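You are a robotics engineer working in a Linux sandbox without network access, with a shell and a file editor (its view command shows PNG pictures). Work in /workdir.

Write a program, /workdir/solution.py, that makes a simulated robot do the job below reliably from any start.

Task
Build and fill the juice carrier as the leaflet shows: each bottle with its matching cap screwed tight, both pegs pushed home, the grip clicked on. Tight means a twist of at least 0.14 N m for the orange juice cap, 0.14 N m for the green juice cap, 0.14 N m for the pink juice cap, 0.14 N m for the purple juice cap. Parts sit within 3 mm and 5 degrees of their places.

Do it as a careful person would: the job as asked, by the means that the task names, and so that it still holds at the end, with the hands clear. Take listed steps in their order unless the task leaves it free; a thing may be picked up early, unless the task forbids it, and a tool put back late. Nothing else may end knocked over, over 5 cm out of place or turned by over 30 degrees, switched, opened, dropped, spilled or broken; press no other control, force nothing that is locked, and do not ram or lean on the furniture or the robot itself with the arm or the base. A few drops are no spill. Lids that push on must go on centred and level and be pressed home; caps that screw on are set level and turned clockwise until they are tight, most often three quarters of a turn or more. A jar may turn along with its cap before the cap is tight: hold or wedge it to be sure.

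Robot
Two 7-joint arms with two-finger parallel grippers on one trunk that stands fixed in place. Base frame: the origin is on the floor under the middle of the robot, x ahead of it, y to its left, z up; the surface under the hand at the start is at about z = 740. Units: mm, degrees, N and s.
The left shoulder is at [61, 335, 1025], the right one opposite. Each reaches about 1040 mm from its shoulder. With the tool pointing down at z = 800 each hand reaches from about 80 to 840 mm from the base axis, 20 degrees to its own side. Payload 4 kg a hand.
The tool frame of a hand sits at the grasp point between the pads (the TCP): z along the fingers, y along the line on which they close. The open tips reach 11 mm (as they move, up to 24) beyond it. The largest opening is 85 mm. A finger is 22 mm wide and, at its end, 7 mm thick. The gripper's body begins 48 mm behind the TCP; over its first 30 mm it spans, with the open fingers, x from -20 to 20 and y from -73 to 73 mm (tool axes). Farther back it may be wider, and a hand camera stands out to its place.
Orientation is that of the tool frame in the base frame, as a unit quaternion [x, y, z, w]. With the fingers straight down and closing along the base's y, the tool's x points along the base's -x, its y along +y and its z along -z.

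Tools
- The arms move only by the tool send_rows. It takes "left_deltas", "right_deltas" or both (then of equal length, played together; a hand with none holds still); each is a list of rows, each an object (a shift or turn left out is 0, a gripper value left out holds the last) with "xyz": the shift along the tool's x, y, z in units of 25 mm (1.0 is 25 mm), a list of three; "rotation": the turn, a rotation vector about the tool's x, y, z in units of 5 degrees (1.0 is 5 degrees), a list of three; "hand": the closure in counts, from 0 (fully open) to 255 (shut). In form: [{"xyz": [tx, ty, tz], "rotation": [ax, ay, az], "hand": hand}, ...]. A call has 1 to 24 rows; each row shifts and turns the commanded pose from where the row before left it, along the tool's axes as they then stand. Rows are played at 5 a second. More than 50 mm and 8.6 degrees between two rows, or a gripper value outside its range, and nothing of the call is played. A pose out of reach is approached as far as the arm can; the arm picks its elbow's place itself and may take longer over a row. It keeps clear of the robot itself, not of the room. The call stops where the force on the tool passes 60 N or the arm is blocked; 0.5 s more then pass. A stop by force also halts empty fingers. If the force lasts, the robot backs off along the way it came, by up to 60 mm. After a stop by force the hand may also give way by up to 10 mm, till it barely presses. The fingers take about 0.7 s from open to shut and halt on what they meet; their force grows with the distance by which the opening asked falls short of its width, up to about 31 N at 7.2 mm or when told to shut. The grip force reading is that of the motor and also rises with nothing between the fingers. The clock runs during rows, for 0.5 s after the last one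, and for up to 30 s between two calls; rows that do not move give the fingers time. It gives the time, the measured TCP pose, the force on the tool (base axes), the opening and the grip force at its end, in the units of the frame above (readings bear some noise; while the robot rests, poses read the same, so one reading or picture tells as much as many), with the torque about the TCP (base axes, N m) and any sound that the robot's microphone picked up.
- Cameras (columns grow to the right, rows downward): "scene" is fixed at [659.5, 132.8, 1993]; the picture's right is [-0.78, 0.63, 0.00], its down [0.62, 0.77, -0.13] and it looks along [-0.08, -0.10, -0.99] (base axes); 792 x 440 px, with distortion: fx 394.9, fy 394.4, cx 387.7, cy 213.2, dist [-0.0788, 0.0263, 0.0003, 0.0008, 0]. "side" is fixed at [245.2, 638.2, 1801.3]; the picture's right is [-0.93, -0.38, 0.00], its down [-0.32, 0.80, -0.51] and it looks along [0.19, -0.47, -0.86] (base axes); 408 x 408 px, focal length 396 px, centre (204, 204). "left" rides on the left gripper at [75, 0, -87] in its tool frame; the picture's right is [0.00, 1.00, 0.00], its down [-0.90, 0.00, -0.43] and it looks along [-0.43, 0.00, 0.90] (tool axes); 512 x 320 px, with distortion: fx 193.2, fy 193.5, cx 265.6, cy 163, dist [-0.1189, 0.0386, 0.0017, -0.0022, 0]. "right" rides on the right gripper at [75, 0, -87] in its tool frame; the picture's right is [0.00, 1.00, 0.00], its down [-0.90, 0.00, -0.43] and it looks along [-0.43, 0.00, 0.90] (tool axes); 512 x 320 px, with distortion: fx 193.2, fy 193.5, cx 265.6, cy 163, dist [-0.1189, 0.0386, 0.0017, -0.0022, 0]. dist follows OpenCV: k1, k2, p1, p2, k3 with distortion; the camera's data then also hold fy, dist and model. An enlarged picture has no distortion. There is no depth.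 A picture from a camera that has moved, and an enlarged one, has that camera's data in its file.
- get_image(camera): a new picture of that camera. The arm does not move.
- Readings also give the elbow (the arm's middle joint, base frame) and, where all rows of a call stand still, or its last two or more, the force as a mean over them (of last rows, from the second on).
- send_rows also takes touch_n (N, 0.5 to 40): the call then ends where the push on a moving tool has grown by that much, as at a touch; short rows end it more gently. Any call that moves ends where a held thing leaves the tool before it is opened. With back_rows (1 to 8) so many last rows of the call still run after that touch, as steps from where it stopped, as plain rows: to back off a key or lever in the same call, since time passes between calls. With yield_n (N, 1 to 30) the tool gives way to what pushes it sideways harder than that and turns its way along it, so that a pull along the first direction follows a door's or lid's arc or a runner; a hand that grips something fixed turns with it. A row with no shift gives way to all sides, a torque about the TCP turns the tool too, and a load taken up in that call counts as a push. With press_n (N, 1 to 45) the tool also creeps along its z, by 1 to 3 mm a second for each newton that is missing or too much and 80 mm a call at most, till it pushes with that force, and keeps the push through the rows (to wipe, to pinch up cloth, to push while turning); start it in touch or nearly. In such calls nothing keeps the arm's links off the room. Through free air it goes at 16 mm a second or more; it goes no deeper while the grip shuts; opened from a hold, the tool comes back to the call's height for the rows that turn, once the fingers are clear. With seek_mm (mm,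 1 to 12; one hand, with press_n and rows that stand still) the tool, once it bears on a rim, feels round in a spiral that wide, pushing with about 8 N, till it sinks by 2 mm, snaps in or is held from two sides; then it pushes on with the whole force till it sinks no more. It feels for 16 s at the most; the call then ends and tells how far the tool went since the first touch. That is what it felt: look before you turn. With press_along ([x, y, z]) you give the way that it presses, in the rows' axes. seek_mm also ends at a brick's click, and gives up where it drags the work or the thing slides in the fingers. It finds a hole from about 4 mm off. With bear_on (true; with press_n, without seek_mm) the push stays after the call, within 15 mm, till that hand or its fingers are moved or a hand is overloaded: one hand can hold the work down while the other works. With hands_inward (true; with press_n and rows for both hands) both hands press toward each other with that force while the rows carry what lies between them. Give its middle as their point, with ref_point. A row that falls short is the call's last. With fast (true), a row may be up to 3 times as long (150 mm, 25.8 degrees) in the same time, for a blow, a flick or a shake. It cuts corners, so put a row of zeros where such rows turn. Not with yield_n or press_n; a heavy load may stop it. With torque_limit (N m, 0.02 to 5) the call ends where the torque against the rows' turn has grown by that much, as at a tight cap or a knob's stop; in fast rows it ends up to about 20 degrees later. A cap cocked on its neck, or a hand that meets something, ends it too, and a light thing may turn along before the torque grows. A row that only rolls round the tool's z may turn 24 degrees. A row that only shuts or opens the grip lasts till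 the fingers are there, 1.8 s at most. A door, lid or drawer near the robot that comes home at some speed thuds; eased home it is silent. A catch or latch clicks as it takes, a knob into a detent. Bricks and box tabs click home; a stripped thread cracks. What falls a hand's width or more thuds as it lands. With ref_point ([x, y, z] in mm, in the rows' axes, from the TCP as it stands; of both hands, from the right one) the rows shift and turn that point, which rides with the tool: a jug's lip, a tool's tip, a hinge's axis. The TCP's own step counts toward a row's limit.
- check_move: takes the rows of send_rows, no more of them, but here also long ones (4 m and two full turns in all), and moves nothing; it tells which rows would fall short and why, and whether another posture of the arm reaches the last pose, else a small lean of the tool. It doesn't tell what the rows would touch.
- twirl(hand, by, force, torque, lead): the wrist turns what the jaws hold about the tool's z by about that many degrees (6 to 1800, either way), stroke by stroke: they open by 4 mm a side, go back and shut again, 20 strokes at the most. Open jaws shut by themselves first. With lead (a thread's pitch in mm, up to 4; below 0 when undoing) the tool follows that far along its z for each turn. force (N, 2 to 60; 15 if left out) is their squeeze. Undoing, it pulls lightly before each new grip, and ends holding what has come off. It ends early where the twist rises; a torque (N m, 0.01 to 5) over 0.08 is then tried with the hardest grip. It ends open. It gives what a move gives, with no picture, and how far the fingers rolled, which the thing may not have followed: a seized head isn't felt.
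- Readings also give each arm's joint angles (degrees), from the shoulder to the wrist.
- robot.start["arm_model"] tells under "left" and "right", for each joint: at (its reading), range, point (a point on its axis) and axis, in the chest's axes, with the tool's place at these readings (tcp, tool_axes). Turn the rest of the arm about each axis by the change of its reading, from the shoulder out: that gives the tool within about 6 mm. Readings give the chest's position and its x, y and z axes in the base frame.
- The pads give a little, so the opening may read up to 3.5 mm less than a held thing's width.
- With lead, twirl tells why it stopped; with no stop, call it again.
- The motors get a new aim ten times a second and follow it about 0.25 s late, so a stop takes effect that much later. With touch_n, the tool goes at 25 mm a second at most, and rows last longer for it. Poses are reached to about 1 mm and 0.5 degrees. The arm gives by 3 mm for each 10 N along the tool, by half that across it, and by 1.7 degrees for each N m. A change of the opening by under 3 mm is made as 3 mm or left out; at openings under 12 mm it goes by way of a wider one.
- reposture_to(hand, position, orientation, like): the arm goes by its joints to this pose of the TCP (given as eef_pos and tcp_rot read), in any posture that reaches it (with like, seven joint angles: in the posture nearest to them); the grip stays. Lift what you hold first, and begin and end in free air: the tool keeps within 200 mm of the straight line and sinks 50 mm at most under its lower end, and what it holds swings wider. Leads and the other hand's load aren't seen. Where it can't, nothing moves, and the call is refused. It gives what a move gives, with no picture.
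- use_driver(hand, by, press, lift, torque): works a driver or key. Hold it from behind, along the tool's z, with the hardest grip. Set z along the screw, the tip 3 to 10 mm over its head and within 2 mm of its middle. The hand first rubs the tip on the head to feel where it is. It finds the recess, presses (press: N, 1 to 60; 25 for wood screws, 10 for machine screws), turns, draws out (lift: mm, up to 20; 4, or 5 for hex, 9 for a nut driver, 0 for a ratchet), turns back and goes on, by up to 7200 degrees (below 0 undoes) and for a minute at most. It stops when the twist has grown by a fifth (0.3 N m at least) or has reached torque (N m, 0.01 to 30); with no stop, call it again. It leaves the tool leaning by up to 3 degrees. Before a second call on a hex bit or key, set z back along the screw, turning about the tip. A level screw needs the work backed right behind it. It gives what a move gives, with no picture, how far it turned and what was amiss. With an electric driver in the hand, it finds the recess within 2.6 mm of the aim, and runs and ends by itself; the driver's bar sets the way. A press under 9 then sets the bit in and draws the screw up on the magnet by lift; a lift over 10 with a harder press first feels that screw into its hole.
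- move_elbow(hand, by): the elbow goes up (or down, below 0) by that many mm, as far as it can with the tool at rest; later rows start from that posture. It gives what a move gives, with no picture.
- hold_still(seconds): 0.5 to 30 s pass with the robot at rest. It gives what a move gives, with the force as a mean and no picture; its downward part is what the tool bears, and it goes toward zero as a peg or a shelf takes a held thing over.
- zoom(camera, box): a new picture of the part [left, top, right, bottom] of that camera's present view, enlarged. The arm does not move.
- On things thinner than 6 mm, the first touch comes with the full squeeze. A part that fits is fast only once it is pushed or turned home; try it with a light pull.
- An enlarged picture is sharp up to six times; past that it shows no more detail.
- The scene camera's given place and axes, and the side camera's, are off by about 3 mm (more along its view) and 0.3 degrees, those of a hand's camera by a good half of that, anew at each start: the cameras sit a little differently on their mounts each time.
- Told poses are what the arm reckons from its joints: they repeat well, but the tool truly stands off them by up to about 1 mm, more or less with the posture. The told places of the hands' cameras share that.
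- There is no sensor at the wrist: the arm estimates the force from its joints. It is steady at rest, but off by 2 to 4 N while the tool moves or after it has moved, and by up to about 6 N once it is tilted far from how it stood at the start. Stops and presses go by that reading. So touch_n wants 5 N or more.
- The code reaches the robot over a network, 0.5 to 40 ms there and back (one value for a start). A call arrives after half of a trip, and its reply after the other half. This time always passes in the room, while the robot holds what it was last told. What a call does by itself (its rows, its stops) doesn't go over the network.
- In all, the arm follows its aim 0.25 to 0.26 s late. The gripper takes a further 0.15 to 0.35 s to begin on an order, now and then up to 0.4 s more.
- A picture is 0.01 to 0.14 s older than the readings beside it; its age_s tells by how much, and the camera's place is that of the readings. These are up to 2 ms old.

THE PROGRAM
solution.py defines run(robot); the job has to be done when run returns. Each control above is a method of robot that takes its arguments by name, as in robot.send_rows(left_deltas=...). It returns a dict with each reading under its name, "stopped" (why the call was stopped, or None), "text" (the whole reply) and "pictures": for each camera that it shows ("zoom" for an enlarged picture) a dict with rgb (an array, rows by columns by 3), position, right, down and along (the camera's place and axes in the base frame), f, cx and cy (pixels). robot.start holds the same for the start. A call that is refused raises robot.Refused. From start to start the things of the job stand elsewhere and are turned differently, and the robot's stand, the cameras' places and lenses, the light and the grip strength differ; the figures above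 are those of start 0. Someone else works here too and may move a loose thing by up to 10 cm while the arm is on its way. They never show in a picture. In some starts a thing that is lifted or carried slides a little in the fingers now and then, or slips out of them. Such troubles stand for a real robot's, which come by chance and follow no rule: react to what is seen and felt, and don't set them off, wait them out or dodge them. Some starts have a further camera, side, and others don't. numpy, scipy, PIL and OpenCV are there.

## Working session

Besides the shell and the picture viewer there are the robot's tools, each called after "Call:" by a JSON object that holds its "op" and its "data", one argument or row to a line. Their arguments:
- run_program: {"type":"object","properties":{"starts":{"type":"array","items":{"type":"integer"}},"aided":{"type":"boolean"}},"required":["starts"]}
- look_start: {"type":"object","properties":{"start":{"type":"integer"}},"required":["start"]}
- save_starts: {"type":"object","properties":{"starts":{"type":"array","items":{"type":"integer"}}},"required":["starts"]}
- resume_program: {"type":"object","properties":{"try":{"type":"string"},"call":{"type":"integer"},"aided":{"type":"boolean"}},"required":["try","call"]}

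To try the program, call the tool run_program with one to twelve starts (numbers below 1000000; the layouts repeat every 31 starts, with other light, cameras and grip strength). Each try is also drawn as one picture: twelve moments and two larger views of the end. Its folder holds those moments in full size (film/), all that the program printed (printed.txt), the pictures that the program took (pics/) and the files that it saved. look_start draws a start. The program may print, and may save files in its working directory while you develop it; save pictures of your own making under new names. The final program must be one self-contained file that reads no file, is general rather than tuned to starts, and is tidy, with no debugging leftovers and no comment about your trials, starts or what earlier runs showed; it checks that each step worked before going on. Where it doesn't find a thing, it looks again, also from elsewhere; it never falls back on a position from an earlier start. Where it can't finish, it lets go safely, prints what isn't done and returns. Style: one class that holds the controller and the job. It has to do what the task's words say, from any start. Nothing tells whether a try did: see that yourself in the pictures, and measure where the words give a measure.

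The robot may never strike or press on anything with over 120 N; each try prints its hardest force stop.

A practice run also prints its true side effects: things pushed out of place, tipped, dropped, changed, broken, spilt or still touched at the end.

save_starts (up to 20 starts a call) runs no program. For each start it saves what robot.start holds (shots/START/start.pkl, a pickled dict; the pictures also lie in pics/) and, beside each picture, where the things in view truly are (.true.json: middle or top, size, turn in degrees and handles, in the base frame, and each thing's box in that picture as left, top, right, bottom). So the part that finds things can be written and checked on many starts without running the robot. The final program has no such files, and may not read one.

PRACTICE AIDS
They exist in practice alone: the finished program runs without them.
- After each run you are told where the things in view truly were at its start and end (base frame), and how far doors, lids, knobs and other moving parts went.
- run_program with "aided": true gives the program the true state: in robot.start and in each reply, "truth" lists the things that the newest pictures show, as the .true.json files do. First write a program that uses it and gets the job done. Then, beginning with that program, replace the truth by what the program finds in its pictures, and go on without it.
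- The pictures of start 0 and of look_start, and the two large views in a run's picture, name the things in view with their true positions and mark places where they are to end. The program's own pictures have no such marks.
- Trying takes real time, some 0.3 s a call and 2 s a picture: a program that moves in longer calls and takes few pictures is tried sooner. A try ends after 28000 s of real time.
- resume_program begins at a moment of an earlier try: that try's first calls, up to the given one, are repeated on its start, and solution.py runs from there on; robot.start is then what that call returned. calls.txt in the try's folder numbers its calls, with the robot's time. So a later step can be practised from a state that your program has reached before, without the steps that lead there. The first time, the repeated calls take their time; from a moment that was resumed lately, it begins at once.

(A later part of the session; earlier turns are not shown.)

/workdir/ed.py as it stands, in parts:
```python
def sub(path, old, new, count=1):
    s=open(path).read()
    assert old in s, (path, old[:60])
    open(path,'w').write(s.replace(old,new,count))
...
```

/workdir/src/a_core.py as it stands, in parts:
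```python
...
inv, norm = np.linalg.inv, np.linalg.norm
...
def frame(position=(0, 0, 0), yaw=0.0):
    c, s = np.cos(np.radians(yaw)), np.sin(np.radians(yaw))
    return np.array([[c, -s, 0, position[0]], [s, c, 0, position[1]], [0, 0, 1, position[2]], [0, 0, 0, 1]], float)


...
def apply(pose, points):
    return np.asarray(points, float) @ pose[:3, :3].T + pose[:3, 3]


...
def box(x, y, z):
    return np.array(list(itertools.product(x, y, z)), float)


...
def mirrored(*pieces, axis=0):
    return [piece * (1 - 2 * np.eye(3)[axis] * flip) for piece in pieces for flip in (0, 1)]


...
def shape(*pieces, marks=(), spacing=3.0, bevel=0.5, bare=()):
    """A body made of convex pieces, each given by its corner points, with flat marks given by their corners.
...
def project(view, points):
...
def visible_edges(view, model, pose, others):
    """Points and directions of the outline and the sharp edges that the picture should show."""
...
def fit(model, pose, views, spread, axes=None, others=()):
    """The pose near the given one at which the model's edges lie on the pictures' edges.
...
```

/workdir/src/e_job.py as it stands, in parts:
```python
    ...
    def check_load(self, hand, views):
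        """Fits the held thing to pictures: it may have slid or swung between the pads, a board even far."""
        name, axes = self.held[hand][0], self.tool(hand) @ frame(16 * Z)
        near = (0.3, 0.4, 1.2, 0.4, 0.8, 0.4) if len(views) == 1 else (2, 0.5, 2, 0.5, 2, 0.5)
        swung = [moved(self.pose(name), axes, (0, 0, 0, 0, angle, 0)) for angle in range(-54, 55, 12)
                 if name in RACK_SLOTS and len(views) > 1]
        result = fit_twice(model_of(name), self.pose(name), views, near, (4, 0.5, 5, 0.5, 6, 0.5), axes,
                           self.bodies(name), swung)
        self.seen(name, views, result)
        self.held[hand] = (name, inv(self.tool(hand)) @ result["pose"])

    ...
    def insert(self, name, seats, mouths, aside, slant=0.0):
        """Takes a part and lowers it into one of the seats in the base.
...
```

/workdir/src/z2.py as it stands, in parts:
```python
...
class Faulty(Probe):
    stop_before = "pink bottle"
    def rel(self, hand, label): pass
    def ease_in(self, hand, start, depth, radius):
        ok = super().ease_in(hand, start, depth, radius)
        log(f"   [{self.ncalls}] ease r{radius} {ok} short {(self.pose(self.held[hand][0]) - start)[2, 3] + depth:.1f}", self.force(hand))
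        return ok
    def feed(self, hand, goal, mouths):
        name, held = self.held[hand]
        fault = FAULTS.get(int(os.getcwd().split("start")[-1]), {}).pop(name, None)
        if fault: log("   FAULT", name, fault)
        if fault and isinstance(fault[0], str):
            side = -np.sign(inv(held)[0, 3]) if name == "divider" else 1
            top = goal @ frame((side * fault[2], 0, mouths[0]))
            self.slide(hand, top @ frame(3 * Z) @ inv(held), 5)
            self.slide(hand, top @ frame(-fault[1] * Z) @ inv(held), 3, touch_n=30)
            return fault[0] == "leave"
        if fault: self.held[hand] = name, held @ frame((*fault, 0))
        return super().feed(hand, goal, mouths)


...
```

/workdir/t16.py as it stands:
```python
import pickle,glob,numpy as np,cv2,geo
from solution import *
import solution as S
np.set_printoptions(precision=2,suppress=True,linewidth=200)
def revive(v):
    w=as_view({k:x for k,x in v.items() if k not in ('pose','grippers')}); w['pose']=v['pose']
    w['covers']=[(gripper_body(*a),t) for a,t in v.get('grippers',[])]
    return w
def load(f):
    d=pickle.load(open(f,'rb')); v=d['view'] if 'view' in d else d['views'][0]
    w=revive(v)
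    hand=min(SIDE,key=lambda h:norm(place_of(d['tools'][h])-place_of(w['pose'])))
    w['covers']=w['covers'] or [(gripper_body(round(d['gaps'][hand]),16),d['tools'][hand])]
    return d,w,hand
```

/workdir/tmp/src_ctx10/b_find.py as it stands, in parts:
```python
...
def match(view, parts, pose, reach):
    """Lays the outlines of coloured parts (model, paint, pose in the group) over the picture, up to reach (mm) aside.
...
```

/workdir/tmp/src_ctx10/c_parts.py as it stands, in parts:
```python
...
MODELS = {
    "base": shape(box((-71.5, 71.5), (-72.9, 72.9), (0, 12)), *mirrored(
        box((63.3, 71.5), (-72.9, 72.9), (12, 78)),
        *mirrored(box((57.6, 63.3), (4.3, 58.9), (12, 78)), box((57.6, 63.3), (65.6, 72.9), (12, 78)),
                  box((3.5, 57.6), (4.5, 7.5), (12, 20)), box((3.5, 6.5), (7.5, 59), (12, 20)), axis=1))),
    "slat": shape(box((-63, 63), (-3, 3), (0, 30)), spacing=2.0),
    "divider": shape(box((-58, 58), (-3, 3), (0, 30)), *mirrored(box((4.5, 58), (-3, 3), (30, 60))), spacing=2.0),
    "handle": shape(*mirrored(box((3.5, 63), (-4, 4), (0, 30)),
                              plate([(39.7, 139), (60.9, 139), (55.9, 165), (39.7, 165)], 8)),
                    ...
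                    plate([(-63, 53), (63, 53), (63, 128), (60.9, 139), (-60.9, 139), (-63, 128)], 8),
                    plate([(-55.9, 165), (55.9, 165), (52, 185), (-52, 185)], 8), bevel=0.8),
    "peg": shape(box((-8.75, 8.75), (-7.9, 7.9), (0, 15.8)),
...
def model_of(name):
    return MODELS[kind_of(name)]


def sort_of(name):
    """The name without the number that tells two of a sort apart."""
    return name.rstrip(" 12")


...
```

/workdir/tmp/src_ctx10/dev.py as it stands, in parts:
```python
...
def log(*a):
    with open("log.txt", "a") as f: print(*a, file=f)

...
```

```bash
cd /workdir && for s in 7132 31016; do echo; grep -E "^==|!!|FAULT|ease|lower short|check_load2|TOUCH" runs/047_start$s/log.txt | sed -e 's/the commanded pose.*//' | cut -c1-150 | sed -n '/== plain slat 1/,/== divider/p'; done
```

```text
== plain slat 1 call 59 clock 118.5 real 85 cpu 11
  f023 check_load2 plain slat 1: sup 0.78/295 col -1.00 at [314.2  -3.4 825.7] -75.1 d [-0.5 -0.  -0.4] [-0.1  0.2 -0.1]
   FAULT plain slat 1 (-2.5, 0)
   [83] ease r1.0 True short 0.1 [0.3 0.2 0.4]
   [84] stopped in row 14 (left hand): TOUCH; 
   [84] lower short 1.8 [-0.5  1.1  1.1]
== plain slat 2 call 88 clock 166.9 real 127 cpu 15
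  f031 check_load2 plain slat 2: sup 0.93/300 col -1.00 at [482.4  39.1 825.1] -75.4 d [-0.6 -0.1  0.2] [ 0.1  0.1 -0.1]
   FAULT plain slat 2 (5, 0)
   [113] stopped in row 21 (left hand): TOUCH; 
   [113] ease r1.0 False short 4.5 [0.2 2.8 3.5]
   [115] ease r1.6 True short 0.8 [0.5 0.4 4.3]
   [116] stopped in row 4 (left hand): TOUCH; 
   [116] lower short 54.6 [-0.5 -0.4  1.9]
   [118] ease r2.2 True short 0.8 [0.1 0.5 2.6]
   [119] stopped in row 8 (left hand): TOUCH; 
   [119] lower short 28.5 [-0.3  1.1  1.4]
  f034 check_load2 plain slat 2: sup 0.93/205 col -1.00 at [478.4  55.1 832.7] -75.3 d [-0.1  0.4 -5.3] [ -0.1 -34.6   0. ]
!! plain slat 2 RuntimeError('the plain slat 2 has turned in the fingers')
== drawing back call 125 clock 236.4 real 188 cpu 20
   [143] lower short 1.9 [-0.5  1.7  0.3]
== plain slat 2 call 145 clock 272.6 real 223 cpu 22
  f042 check_load2 plain slat 2: sup 0.80/271 col -1.00 at [483.8  39.1 825. ] -74.5 d [-0.4  0.3  0.8] [0.  0.6 0. ]
   [172] ease r1.0 True short 0.1 [-1.2  0.8  1.3]
   [173] lower short 1.4 [-0.2  0.9  4.8]
== green slat 1 call 177 clock 339.2 real 281 cpu 33
  f050 check_load2 green slat 1: sup 0.77/292 col -1.00 at [316.   -9.5 824.9] -74.9 d [3.1 0.  0.3] [-0.1 -0.4  0. ]
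   FAULT green slat 1 (1.5, 1.2)
   [202] stopped in row 18 (left hand): TOUCH; 
   [202] ease r1.0 False short 4.8 [-1.3  1.3  3.1]
   [204] stopped in row 18 (left hand): TOUCH; 
   [204] ease r1.6 False short 1.8 [-0.1  1.2  1.2]
   [206] ease r2.2 True short 1.0 [-0.1  1.   5.1]
   [207] stopped in row 6 (left hand): TOUCH; 
   [207] lower short 18.4 [-0.5 -0.4  1.7]
  f053 check_load2 green slat 1: sup 0.94/271 col -1.00 at [312.4   2.2 827.5] -74.7 d [-2.1  0.8 -2.7] [  0.  -18.2   0. ]
!! green slat 1 RuntimeError('the green slat 1 has turned in the fingers')
== drawing back call 213 clock 406.0 real 335 cpu 37
   [231] lower short 1.2 [-0.2 -1.1  3.9]
== green slat 1 call 233 clock 441.4 real 368 cpu 39
  f061 check_load2 green slat 1: sup 0.74/276 col -1.00 at [316.5 -11.8 824.6] -73.7 d [3.1 0.1 0.1] [-0.2 -0.4 -0.2]
   [260] ease r1.0 True short 0.8 [-0.4  1.6  1.2]
   [261] stopped in row 8 (left hand): TOUCH; 
   [261] lower short 1.7 [-1.1  0.8  3. ]
== green slat 2 call 265 clock 508.3 real 426 cpu 51
  f069 check_load2 green slat 2: sup 0.77/289 col -1.00 at [483.5  39.1 824.3] -74.6 d [0.5 0.  0.2] [-0.   0.1 -0. ]
   FAULT green slat 2 (-1.5, -1.5)
   [290] ease r1.0 True short -0.5 [-0.7  0.8  1. ]
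   [291] stopped in row 8 (left hand): TOUCH; 
   [291] lower short 1.7 [-0.6  1.1  2.5]
== divider call 295 clock 560.2 real 466 cpu 54

== plain slat 1 call 63 clock 135.7 real 96 cpu 11
  f024 check_load2 plain slat 1: sup 0.76/282 col -1.00 at [521.2  21.3 828. ] -75.6 d [0.1 0.6 0.2] [0.  0.7 0.2]
   FAULT plain slat 1 (2, 0)
   [84] lower short 2.4 [ 0.3 -0.8 -0.1]
   [86] ease r1.6 False short 2.7 [-0.3 -1.5 -0.4]
   [88] ease r2.2 False short 2.6 [-0.8 -1.1 -0.2]
  f027 check_load2 plain slat 1: sup 0.82/285 col -1.00 at [521.3  24.2 828.1] -75.2 d [-1.9 -0.5  0.2] [ 0.  -0.5  0. ]
   [96] lower short 2.0 [-1.2  0.5  1. ]
   [98] ease r1.6 False short 3.5 [-0.2  0.3  0.1]
   [100] ease r2.2 False short 3.3 [ 0.5 -0.8 -0.5]
  f030 check_load2 plain slat 1: sup 0.79/271 col -1.00 at [521.3  21.8 828.9] -75.2 d [ 0.2  0.2 -0.2] [0.  0.3 0. ]
   [108] lower short 3.1 [ 0.  -0.2  1.9]
   [110] ease r1.6 False short 4.1 [-0.1 -0.1 -0.9]
   [112] ease r2.2 True short 0.3 [ 0.9 -0.7  0.8]
   [113] lower short 1.5 [ 0.1 -0.5  2.7]
== plain slat 2 call 117 clock 226.3 real 177 cpu 17
  f038 check_load2 plain slat 2: sup 0.80/279 col -1.00 at [355.1 -25.3 826.9] -74.7 d [ 1.9  0.4 -0.5] [-0.1 -0.2 -0. ]
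   FAULT plain slat 2 (-2, 0)
   [141] ease r1.0 True short 0.5 [-0.9 -0.4  0. ]
   [142] lower short 1.7 [-0.3  0.1  5.2]
== green slat 1 call 146 clock 281.8 real 223 cpu 21
  f046 check_load2 green slat 1: sup 0.69/285 col -1.00 at [524.1  21.5 825.5] -74.8 d [0.3 0.1 1.3] [0.1 0.2 0.1]
   FAULT green slat 1 (3, 0)
   [169] ease r1.0 False short 4.6 [-0.7 -0.8  5.1]
   [171] ease r1.6 False short 2.2 [-0.5  0.5  1. ]
   [173] ease r2.2 False short 2.0 [-1.7  0.   1. ]
  f049 check_load2 green slat 1: sup 0.75/300 col -1.00 at [523.5  22.2 827.1] -74.8 d [ 0.2  0.4 -0.1] [ 0.1 -0.6 -0. ]
   [182] ease r1.0 False short 4.9 [-1.2 -0.7  5.9]
   [184] ease r1.6 True short -2.4 [0.4 0.  0.5]
   [185] stopped in row 8 (left hand): TOUCH; 
   [185] lower short 2.0 [-0.5 -0.7  1.6]
== green slat 2 call 189 clock 362.1 real 289 cpu 26
  f057 check_load2 green slat 2: sup 0.69/289 col -1.00 at [354.8 -20.1 825.3] -75.0 d [ 0.4  0.3 -0.2] [ 0.1 -0.1 -0. ]
   FAULT green slat 2 (-3, 0)
   [213] ease r1.0 False short 3.4 [-1.6  0.1  6.1]
   [215] ease r1.6 False short 1.8 [-1.7  1.8  2.2]
   [217] ease r2.2 False short 2.3 [-2.5  1.7  2.2]
  f060 check_load2 green slat 2: sup 0.66/281 col -1.00 at [355.8 -23.3 827.5] -74.7 d [ 3.3  0.2 -0.6] [-0.1  0.6 -0.1]
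   [226] ease r1.0 True short 1.5 [ 0.3  0.9 -0.4]
   [227] lower short 2.0 [-0.9 -0.1  2.3]
== divider call 231 clock 437.9 real 350 cpu 31
```

```bash
cd /workdir && cat > t22.py <<'E'
from t16 import *
import sys
rows=[]
for a in sys.argv[1:]:
    run,n=a.split(':'); d=pickle.load(open(f'runs/{run}/f{n}.pkl','rb')); V=[revive(v) for v in d['views']]; name=d['name']; m=model_of(name)
    o=[(model_of(k),p) for k,p in d['things'].items() if k!=name]; ims=[]
    for v in V:
        for side in (-1,1):
            c=project(v,apply(d['old'],(63*side,0,15))); K=5; w=34
            M=np.array([[K,0,K*(w-c[0])],[0,K,K*(w-c[1])]]); im=cv2.warpAffine(v['rgb'],M,(2*w*K,2*w*K),flags=cv2.INTER_CUBIC)[:,:,::-1].copy()
            for pose,col in ((d['old'],(0,0,255)),(d['new'],(255,255,0))):
                for q in project(v,visible_edges(v,m,pose,o)[0]): cv2.circle(im,tuple(int(t) for t in (M@(*q,1)).round()),1,col,-1)
            ims.append(im)
    rows.append(np.hstack(ims))
cv2.imwrite('tmp/t22.png',np.vstack(rows))
E
python3 t22.py 047_start7132:061 046_start7132:021 046_start31016:032; grep -h "check_load2.*slat" runs/03[6-9]*/log.txt runs/04[06]*/log.txt | sed -e 's/.* d \[ *//' | awk '{print $1}' | sort -n | tr '\n' ' '
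```

```text
-1.7 -1.6 -1.5 -1.4 -1.3 -1.2 -1.1 -1.1 -1.1 -0.7 -0.7 -0.6 -0.5 -0.5 -0.4 -0.4 -0.3 -0.3 -0.3 -0.2 -0.2 -0.2 -0.2 -0.1 -0.1 -0.1 -0.1 -0. -0. -0. 0. 0. 0. 0. 0.1 0.1 0.1 0.1 0.1 0.2 0.2 0.2 0.2 0.2 0.2 0.2 0.3 0.3 0.3 0.3 0.3 0.3 0.3 0.3 0.4 0.4 0.4 0.4 0.4 0.5 0.5 0.5 0.5 0.6 0.6 0.6 0.6 0.7 0.7 0.7 0.7 0.8 0.8 0.8 0.8 0.9 0.9 0.9 1. 1. 1.1 1.1 1.1 1.1 1.2 1.3 1.3 1.5 1.6 1.7 1.7 1.9 1.9 1.9 2. 4.3 
```

View /workdir/tmp/t22.png

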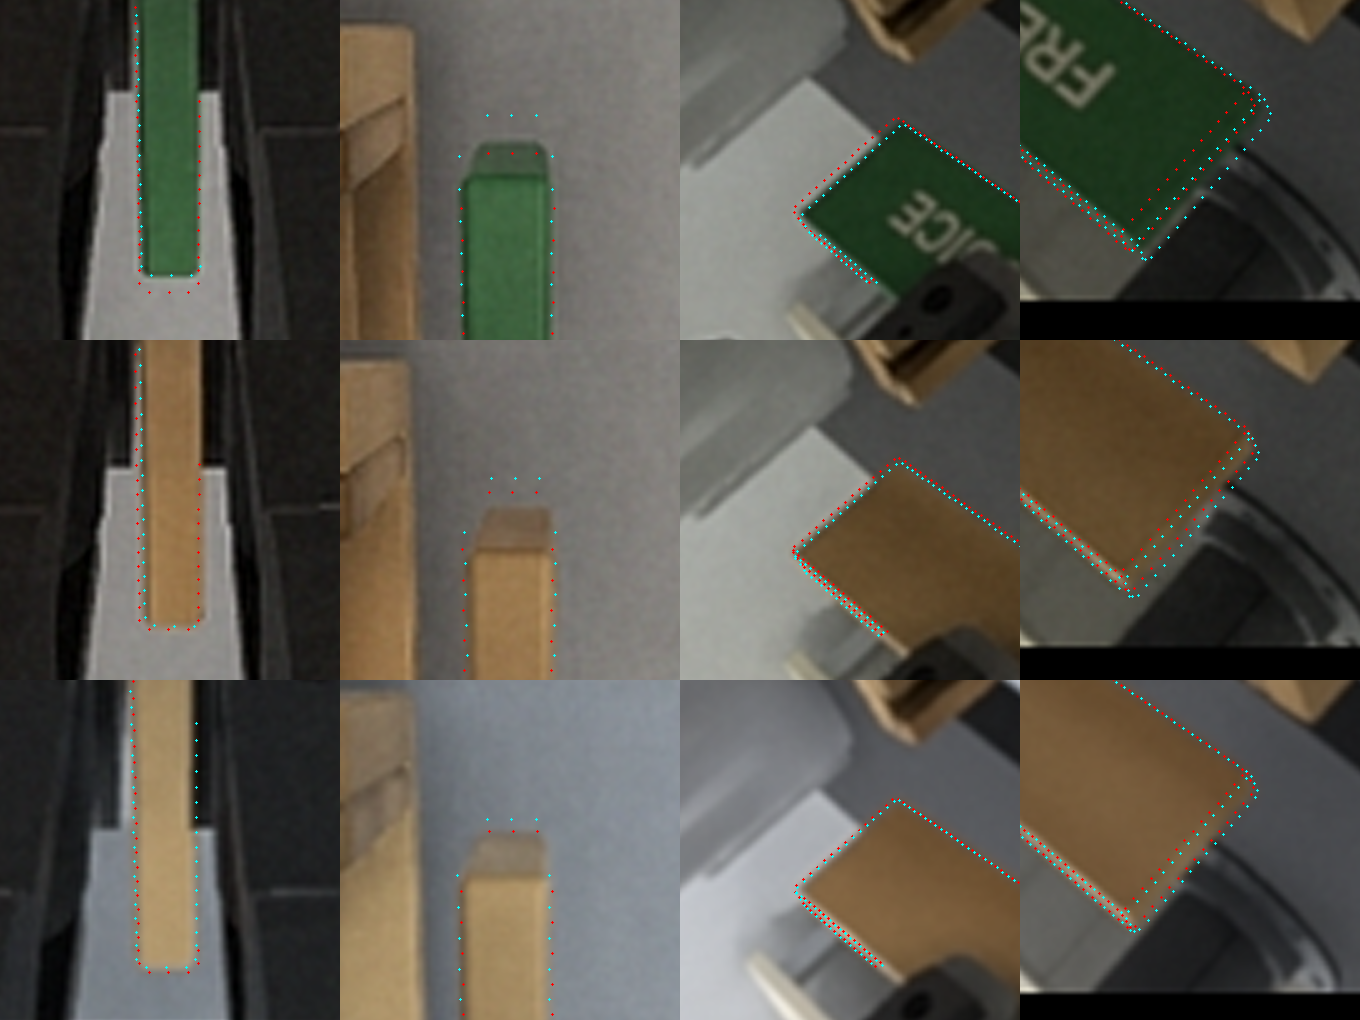

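```bash
cd /workdir && python3 - <<'E'
import glob,json,collections
D=collections.defaultdict(collections.Counter)
for f in glob.glob('shots/*/pics/*scene*.true.json'):
    d=json.load(open(f)); d=d if isinstance(d,list) else d.get('things',d)
    for t in d: D[t['name']][tuple(t.get('size',()))]+=1
for k,v in D.items(): print(k,dict(v))
E
cat > t23.py <<'E'
from t16 import *
import re,collections
Ls=(120,121,122,123,124,125,126,127); M={L:shape(box((-L/2,L/2),(-3,3),(0,30)),spacing=2.0) for L in Ls}
R=collections.defaultdict(list)
for f in sorted(glob.glob('runs/0[34]*/log.txt')):
    if int(f[5:8]) not in (38,39,40,46): continue
    for l in open(f):
        m=re.match(r'\s+f(\d+) (check_load2|inspect1) (.*?slat.*?): sup ([\d.]+)/(\d+)',l)
        if not m or float(m[4])<0.6: continue
        d=pickle.load(open(f[:-7]+f'f{m[1]}.pkl','rb')); name=m[3]; V=[revive(v) for v in d['views']][-1:]
        o=[(model_of(k),p) for k,p in d['things'].items() if k!=name]; row=[]
        for L in Ls:
            r=fit(M[L],d['old'],V,(2,.3,2,.3,1,.3) if m[2][0]=='c' else (4,4,.5,.05,.05,4),None,o); row.append((r['support'],(inv(d['old'])@r['pose'])[0,3]))
        R[m[2],sort_of(name)].append(row)
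for k,v in R.items():
    v=np.array(v); print(k,len(v)); print(' sup',v[:,:,0].mean(0).round(3).tolist()); print(' dx sd',v[:,:,1].std(0))
E
python3 t23.py
```

```text
carrier base {(143.0, 146.0, 78.0): 32}
plain slat {(126.0, 6.0, 30.0): 64}
green slat {(126.0, 6.0, 30.0): 64}
cross divider {(116.0, 6.0, 60.0): 32}
handle board {(126.0, 8.0, 185.0): 32}
locking peg {(38.0, 16.0, 16.0): 64}
mango juice bottle {(48.0, 48.0, 118.0): 32}
lime juice bottle {(48.0, 48.0, 118.0): 32}
guava juice bottle {(48.0, 48.0, 118.0): 32}
grape juice bottle {(48.0, 48.0, 118.0): 32}
orange juice cap {(37.0, 37.0, 14.0): 32}
green juice cap {(37.0, 37.0, 14.0): 32}
pink juice cap {(37.0, 37.0, 14.0): 32}
('inspect1', 'plain slat') 31
 sup [0.942, 0.943, 0.948, 0.952, 0.957, 0.969, 0.951, 0.945]
 dx sd [1.68 1.65 1.81 1.85 1.85 1.98 1.67 1.53]
('check_load2', 'plain slat') 31
 sup [0.739, 0.743, 0.751, 0.769, 0.801, 0.817, 0.795, 0.769]
 dx sd [1.78 1.56 1.32 1.04 0.9  0.85 0.92 1.29]
('inspect1', 'green slat') 30
 sup [0.955, 0.956, 0.961, 0.966, 0.981, 0.982, 0.967, 0.962]
 dx sd [1.14 0.73 0.67 0.65 0.52 0.47 0.49 0.56]
('check_load2', 'green slat') 34
 sup [0.657, 0.659, 0.676, 0.706, 0.723, 0.726, 0.709, 0.687]
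 dx sd [1.52 1.26 1.08 1.04 0.94 0.75 1.01 1.3 ]
```

```bash
cd /workdir && cat > t23.py <<'E'
from t16 import *
import re,collections
Ls=[(L,b) for L in (124,124.5,125,125.5,126) for b in (0.5,0.9,1.3)]; M={k:shape(box((-k[0]/2,k[0]/2),(-3,3),(0,30)),spacing=2.0,bevel=k[1]) for k in Ls}
R=collections.defaultdict(list)
for f in sorted(glob.glob('runs/0[34]*/log.txt')):
    if int(f[5:8]) not in (38,39,40,46): continue
    for l in open(f):
        m=re.match(r'\s+f(\d+) (check_load2|inspect1) (.*?slat.*?): sup ([\d.]+)/(\d+)',l)
        if not m or float(m[4])<0.6: continue
        d=pickle.load(open(f[:-7]+f'f{m[1]}.pkl','rb')); name=m[3]; V=[revive(v) for v in d['views']]
        o=[(model_of(k),p) for k,p in d['things'].items() if k!=name]; row=[]
        for L in Ls:
            r=fit(M[L],d['old'],V,(2,.5,2,.5,2,.5) if m[2][0]=='c' else (4,4,.7,.05,.05,4),None,o)
            w=sum(x[4].sum() for x in r['matches'])/r['count']
            row.append((r['support'],(inv(d['old' if m[2][0]=='c' else 'new'])@r['pose'])[0,3],w))
        R[m[2]].append(row)
for k,v in R.items():
    v=np.array(v); print(k,len(v)); print(' sup\n',(100*v[:,:,0].mean(0)).reshape(5,3).T); print(' w\n',(100*v[:,:,2].mean(0)).reshape(5,3).T); print(' dx sd\n',v[:,:,1].std(0).reshape(5,3).T); print(' dx max\n',np.abs(v[:,:,1]).max(0).reshape(5,3).T)
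E
time python3 t23.py
```

```text
inspect1 61
 sup
 [[97.04 97.35 97.81 96.59 96.24]
 [96.88 97.89 97.88 97.22 96.38]
 [96.25 97.91 98.3  97.98 96.55]]
 w
 [[25.35 25.57 25.59 25.45 25.15]
 [25.2  25.37 25.45 25.21 24.94]
 [25.03 25.2  25.38 25.2  24.89]]
 dx sd
 [[0.62 0.56 0.51 0.36 0.33]
 [0.64 0.6  0.53 0.42 0.22]
 [0.72 0.61 0.56 0.49 0.31]]
 dx max
 [[1.07 1.08 1.02 1.23 1.49]
 [1.12 1.13 1.02 1.16 1.46]
 [1.58 1.23 1.2  1.05 1.4 ]]
check_load2 65
 sup
 [[79.41 80.43 80.76 80.42 78.93]
 [79.79 80.7  81.57 81.81 80.62]
 [78.88 80.01 80.89 81.68 81.48]]
 w
 [[19.16 19.32 19.23 18.88 18.51]
 [19.34 19.66 19.76 19.58 19.22]
 [19.46 19.81 20.04 20.01 19.81]]
 dx sd
 [[0.93 0.88 0.83 0.8  0.75]
 [0.92 0.85 0.81 0.78 0.82]
 [0.86 0.85 0.83 0.81 0.84]]
 dx max
 [[2.64 2.47 2.27 2.2  2.02]
 [2.73 2.59 2.43 2.2  2.68]
 [2.83 2.71 2.53 2.37 2.39]]
real	2m5.820s
user	4m8.082s
sys	0m0.818s
```

```bash
cd /workdir && cat > t24.py <<'E'
from t16 import *
import re,collections
def dv(L,b): return shape(box((-L, L), (-3, 3), (0, 30)), *mirrored(box((4.5, L), (-3, 3), (30, 60))), spacing=2.0,bevel=b)
def hd(L,b): return shape(*[p*(L/63,1,1) for p in MODELS['handle']['pieces']],bevel=b)
C={'divider':[dv(L,b) for L in (57.2,57.6,58,58.4) for b in (.5,1.1)],'handle':[hd(L,b) for L in (62.2,62.6,63,63.4) for b in (.8,1.2)]}
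R=collections.defaultdict(list)
for f in sorted(glob.glob('runs/0[34]*/log.txt')):
    if int(f[5:8]) not in (38,39,40): continue
    for l in open(f):
        m=re.match(r'\s+f(\d+) (check_load2|inspect1) (divider|handle): sup ([\d.]+)/(\d+)',l)
        if not m: continue
        d=pickle.load(open(f[:-7]+f'f{m[1]}.pkl','rb')); name=m[3]; V=[revive(v) for v in d['views']]
        o=[(model_of(k),p) for k,p in d['things'].items() if k!=name]; row=[]
        for M in C[name]:
            r=fit(M,d['new'],V,(1,.5,1,.5,.5,.5),None,o)
            row.append((r['support'],sum(x[4].sum() for x in r['matches'])/r['count']))
        R[m[2],name].append(row)
for k,v in R.items():
    v=np.array(v); print(k,len(v)); print(np.c_[(100*v[:,:,0].mean(0)).reshape(4,2).T,(100*v[:,:,1].mean(0)).reshape(4,2).T])
for a in '047_start7132:061 047_start7132:050 046_start7132:021 046_start31016:032 039_start13:057'.split():
    run,n=a.split(':'); d=pickle.load(open(f'runs/{run}/f{n}.pkl','rb')); V=[revive(v) for v in d['views']]; name=d['name']
    o=[(model_of(k),p) for k,p in d['things'].items() if k!=name]; ax=d['tools']['left']@frame(16*Z); out=[]
    for L,b in ((63,.5),(62.7,1.2),(62.5,1.2),(62.3,1.2)):
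        M=shape(box((-L,L),(-3,3),(0,30)),spacing=2.0,bevel=b)
        for sx in (2,1):
            r=fit(M,d['old'],V,(sx,.5,2,.5,2,.5),ax,o); out.append((inv(ax)@r['pose']@inv(d['old'])@ax)[0,3])
    print(a,np.array(out))
E
python3 t24.py
```

```text
('inspect1', 'divider') 26
[[82.2  83.99 84.38 85.27 19.43 20.14 20.84 19.93]
 [83.88 86.97 90.75 90.86 18.58 19.68 20.95 20.54]]
('check_load2', 'divider') 13
[[73.57 76.73 77.33 73.15 17.3  17.7  17.85 16.67]
 [73.71 78.14 78.24 76.67 17.83 18.09 18.7  17.92]]
('inspect1', 'handle') 12
[[67.47 72.83 73.93 72.13 13.66 15.04 15.79 15.69]
 [67.01 72.99 73.03 70.69 13.88 15.14 16.06 15.96]]
('check_load2', 'handle') 14
[[71.61 73.08 68.97 60.51 13.76 14.48 13.38 11.65]
 [70.41 73.91 71.61 63.91 12.62 13.95 13.33 11.61]]
047_start7132:061 [3.06 0.8  1.57 1.32 1.67 1.48 1.74 1.58]
047_start7132:050 [3.13 0.34 0.93 0.83 1.06 0.96 1.17 1.08]
046_start7132:021 [1.11 0.35 0.26 0.23 0.31 0.28 0.38 0.33]
046_start31016:032 [0.98 0.61 1.1  0.67 1.03 0.57 0.85 0.65]
039_start13:057 [-1.29 -0.41 -1.69 -0.25 -2.31 -0.24 -2.35 -0.22]
```

```bash
cd /workdir && cat > tmp/e1.py <<'E'
import sys,re; sys.path.insert(0,'/workdir')
from ed import *
J='/workdir/src/e_job.py'; C='/workdir/src/c_parts.py'
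sub(C,'''shape(box((-63, 63), (-3, 3), (0, 30)), spacing=2.0),''','''shape(box((-62.7, 62.7), (-3, 3), (0, 30)), spacing=2.0, bevel=1.2),''')
sub(C,'''*mirrored(box((4.5, 58), (-3, 3), (30, 60))), spacing=2.0),''','''*mirrored(box((4.5, 58), (-3, 3), (30, 60))),
                     spacing=2.0, bevel=1.1),''')
sub(C,'''(-52, 185)], 8), bevel=0.8),''','''(-52, 185)], 8), bevel=1.1),''')
sub(J,"else (2, 0.5, 2, 0.5, 2, 0.5)","else (1.4, 0.5, 2, 0.5, 2, 0.5)")
E
python3 tmp/e1.py; ./final.sh; grep -E "^==|!!|FAULT|HUNT|take|TOUCH|inspect|misfit. pl" runs/047_start12404/log.txt | sed -e 's/the commanded pose.*//' | cut -c1-170 | sed -n '/== plain slat 1/,/== plain slat 2/p'
```

```text
ok 2182
== plain slat 1 call 41 clock 86.8 real 59 cpu 8
   take plain slat 1 left [513. 262. 796.  -0.  -0.  84.] [  9.  39.   0. 103.   0.  38.  87.]
  f018 inspect1 plain slat 1: sup 0.98/132 col 1.00 at [512.8 264.7 752.1] -95.9 d [-2.2 -0.4  0.1] [ 0.  -0.  -0.1]
   FAULT plain slat 1 ('leave', 45, 6)
  f024 misfit2 plain slat 1: sup 0.63/235 col 1.00 at [354.4  -2.9 753.3] -73.8 d [ 0.2 -6.   0.6] [ 1.   0.1 -0.1]
!! plain slat 1 RuntimeError('the plain slat 1 does not sit right')
== drawing back call 67 clock 129.3 real 95 cpu 12
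== plain slat 1 call 69 clock 135.4 real 97 cpu 12
   take plain slat 1 left [352. -10. 791.   0.  -1.  93.] [ 51.  39.   0. 105.   2.  36.  35.]
  f026 inspect1 plain slat 1: sup 0.68/134 col 1.00 at [353.3  -8.4 753.3] -73.8 d [-1.8  0.7  0. ] [-0.   0.2 13.5]
   [82] stopped in row 2 (left hand): TOUCH; 
!! plain slat 1 RuntimeError('the fingers met something beside the plain slat 1')
== drawing back call 82 clock 160.5 real 112 cpu 13
== plain slat 1 call 83 clock 163.2 real 114 cpu 13
  f028 HUNT plain slat 1 at [349. -33. 760.] views 3: sup 0.55/599 col 0.45 mid [350.6  -3.6 796.1] up [ 0.55 -0.43  0.72] cpu 24
  f029 HUNT plain slat 1 at [353.  -9. 780.] views 3: sup 0.55/557 col 0.46 mid [363.6 -14.5 784.6] up [-0.55 -0.47 -0.69] cpu 33
!! plain slat 1 RuntimeError('the plain slat 1 is nowhere to be seen')
== drawing back call 126 clock 281.0 real 199 cpu 34
== plain slat 1 call 126 clock 281.0 real 199 cpu 34
  f031 HUNT plain slat 1 at [345. -41. 760.] views 3: sup 0.59/591 col 0.44 mid [357.3 -13.1 786.2] up [-0.55 -0.78  0.31] cpu 45
  f032 HUNT plain slat 1 at [353.  -9. 780.] views 3: sup 0.93/416 col 0.57 mid [358.2 -11.4 789.2] up [ 0.55 -0.83  0.01] cpu 54
   take plain slat 1 left [361. -36. 826.  -4.  -1.  98.] [ 50.  36.   0. 102.  -2.  39.  34.]
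  f033 inspect1 plain slat 1: sup 0.99/177 col 1.00 at [344.  -12.2 789.2] -116.1 d [-0.8 -0.6  0.8] [-0.1  0.1  0. ]
   take plain slat 1 right [330. 275. 778.   0.  -0. -30.] [66. 64.  0. 49.  0. 67. 84.]
  f036 inspect1 plain slat 1: sup 0.98/132 col 1.00 at [331.1 274.9 740.1] -29.9 d [1.  0.5 0.1] [0.  0.  0.1]
  f042 misfit2 plain slat 1: sup 0.99/232 col 1.00 at [360.3  -2.1 752.5] -74.0 d [ 0.   0.7 -0. ] [-0.1  0.1 -0.1]
== plain slat 2 call 190 clock 437.9 real 338 cpu 65
```

```bash
cd /workdir && sed -i 's/stop_before = "pink bottle"/stop_before = None/' src/z2.py && ./build.sh dev.py z.py z2.py
```

```text
ok 0.7
```

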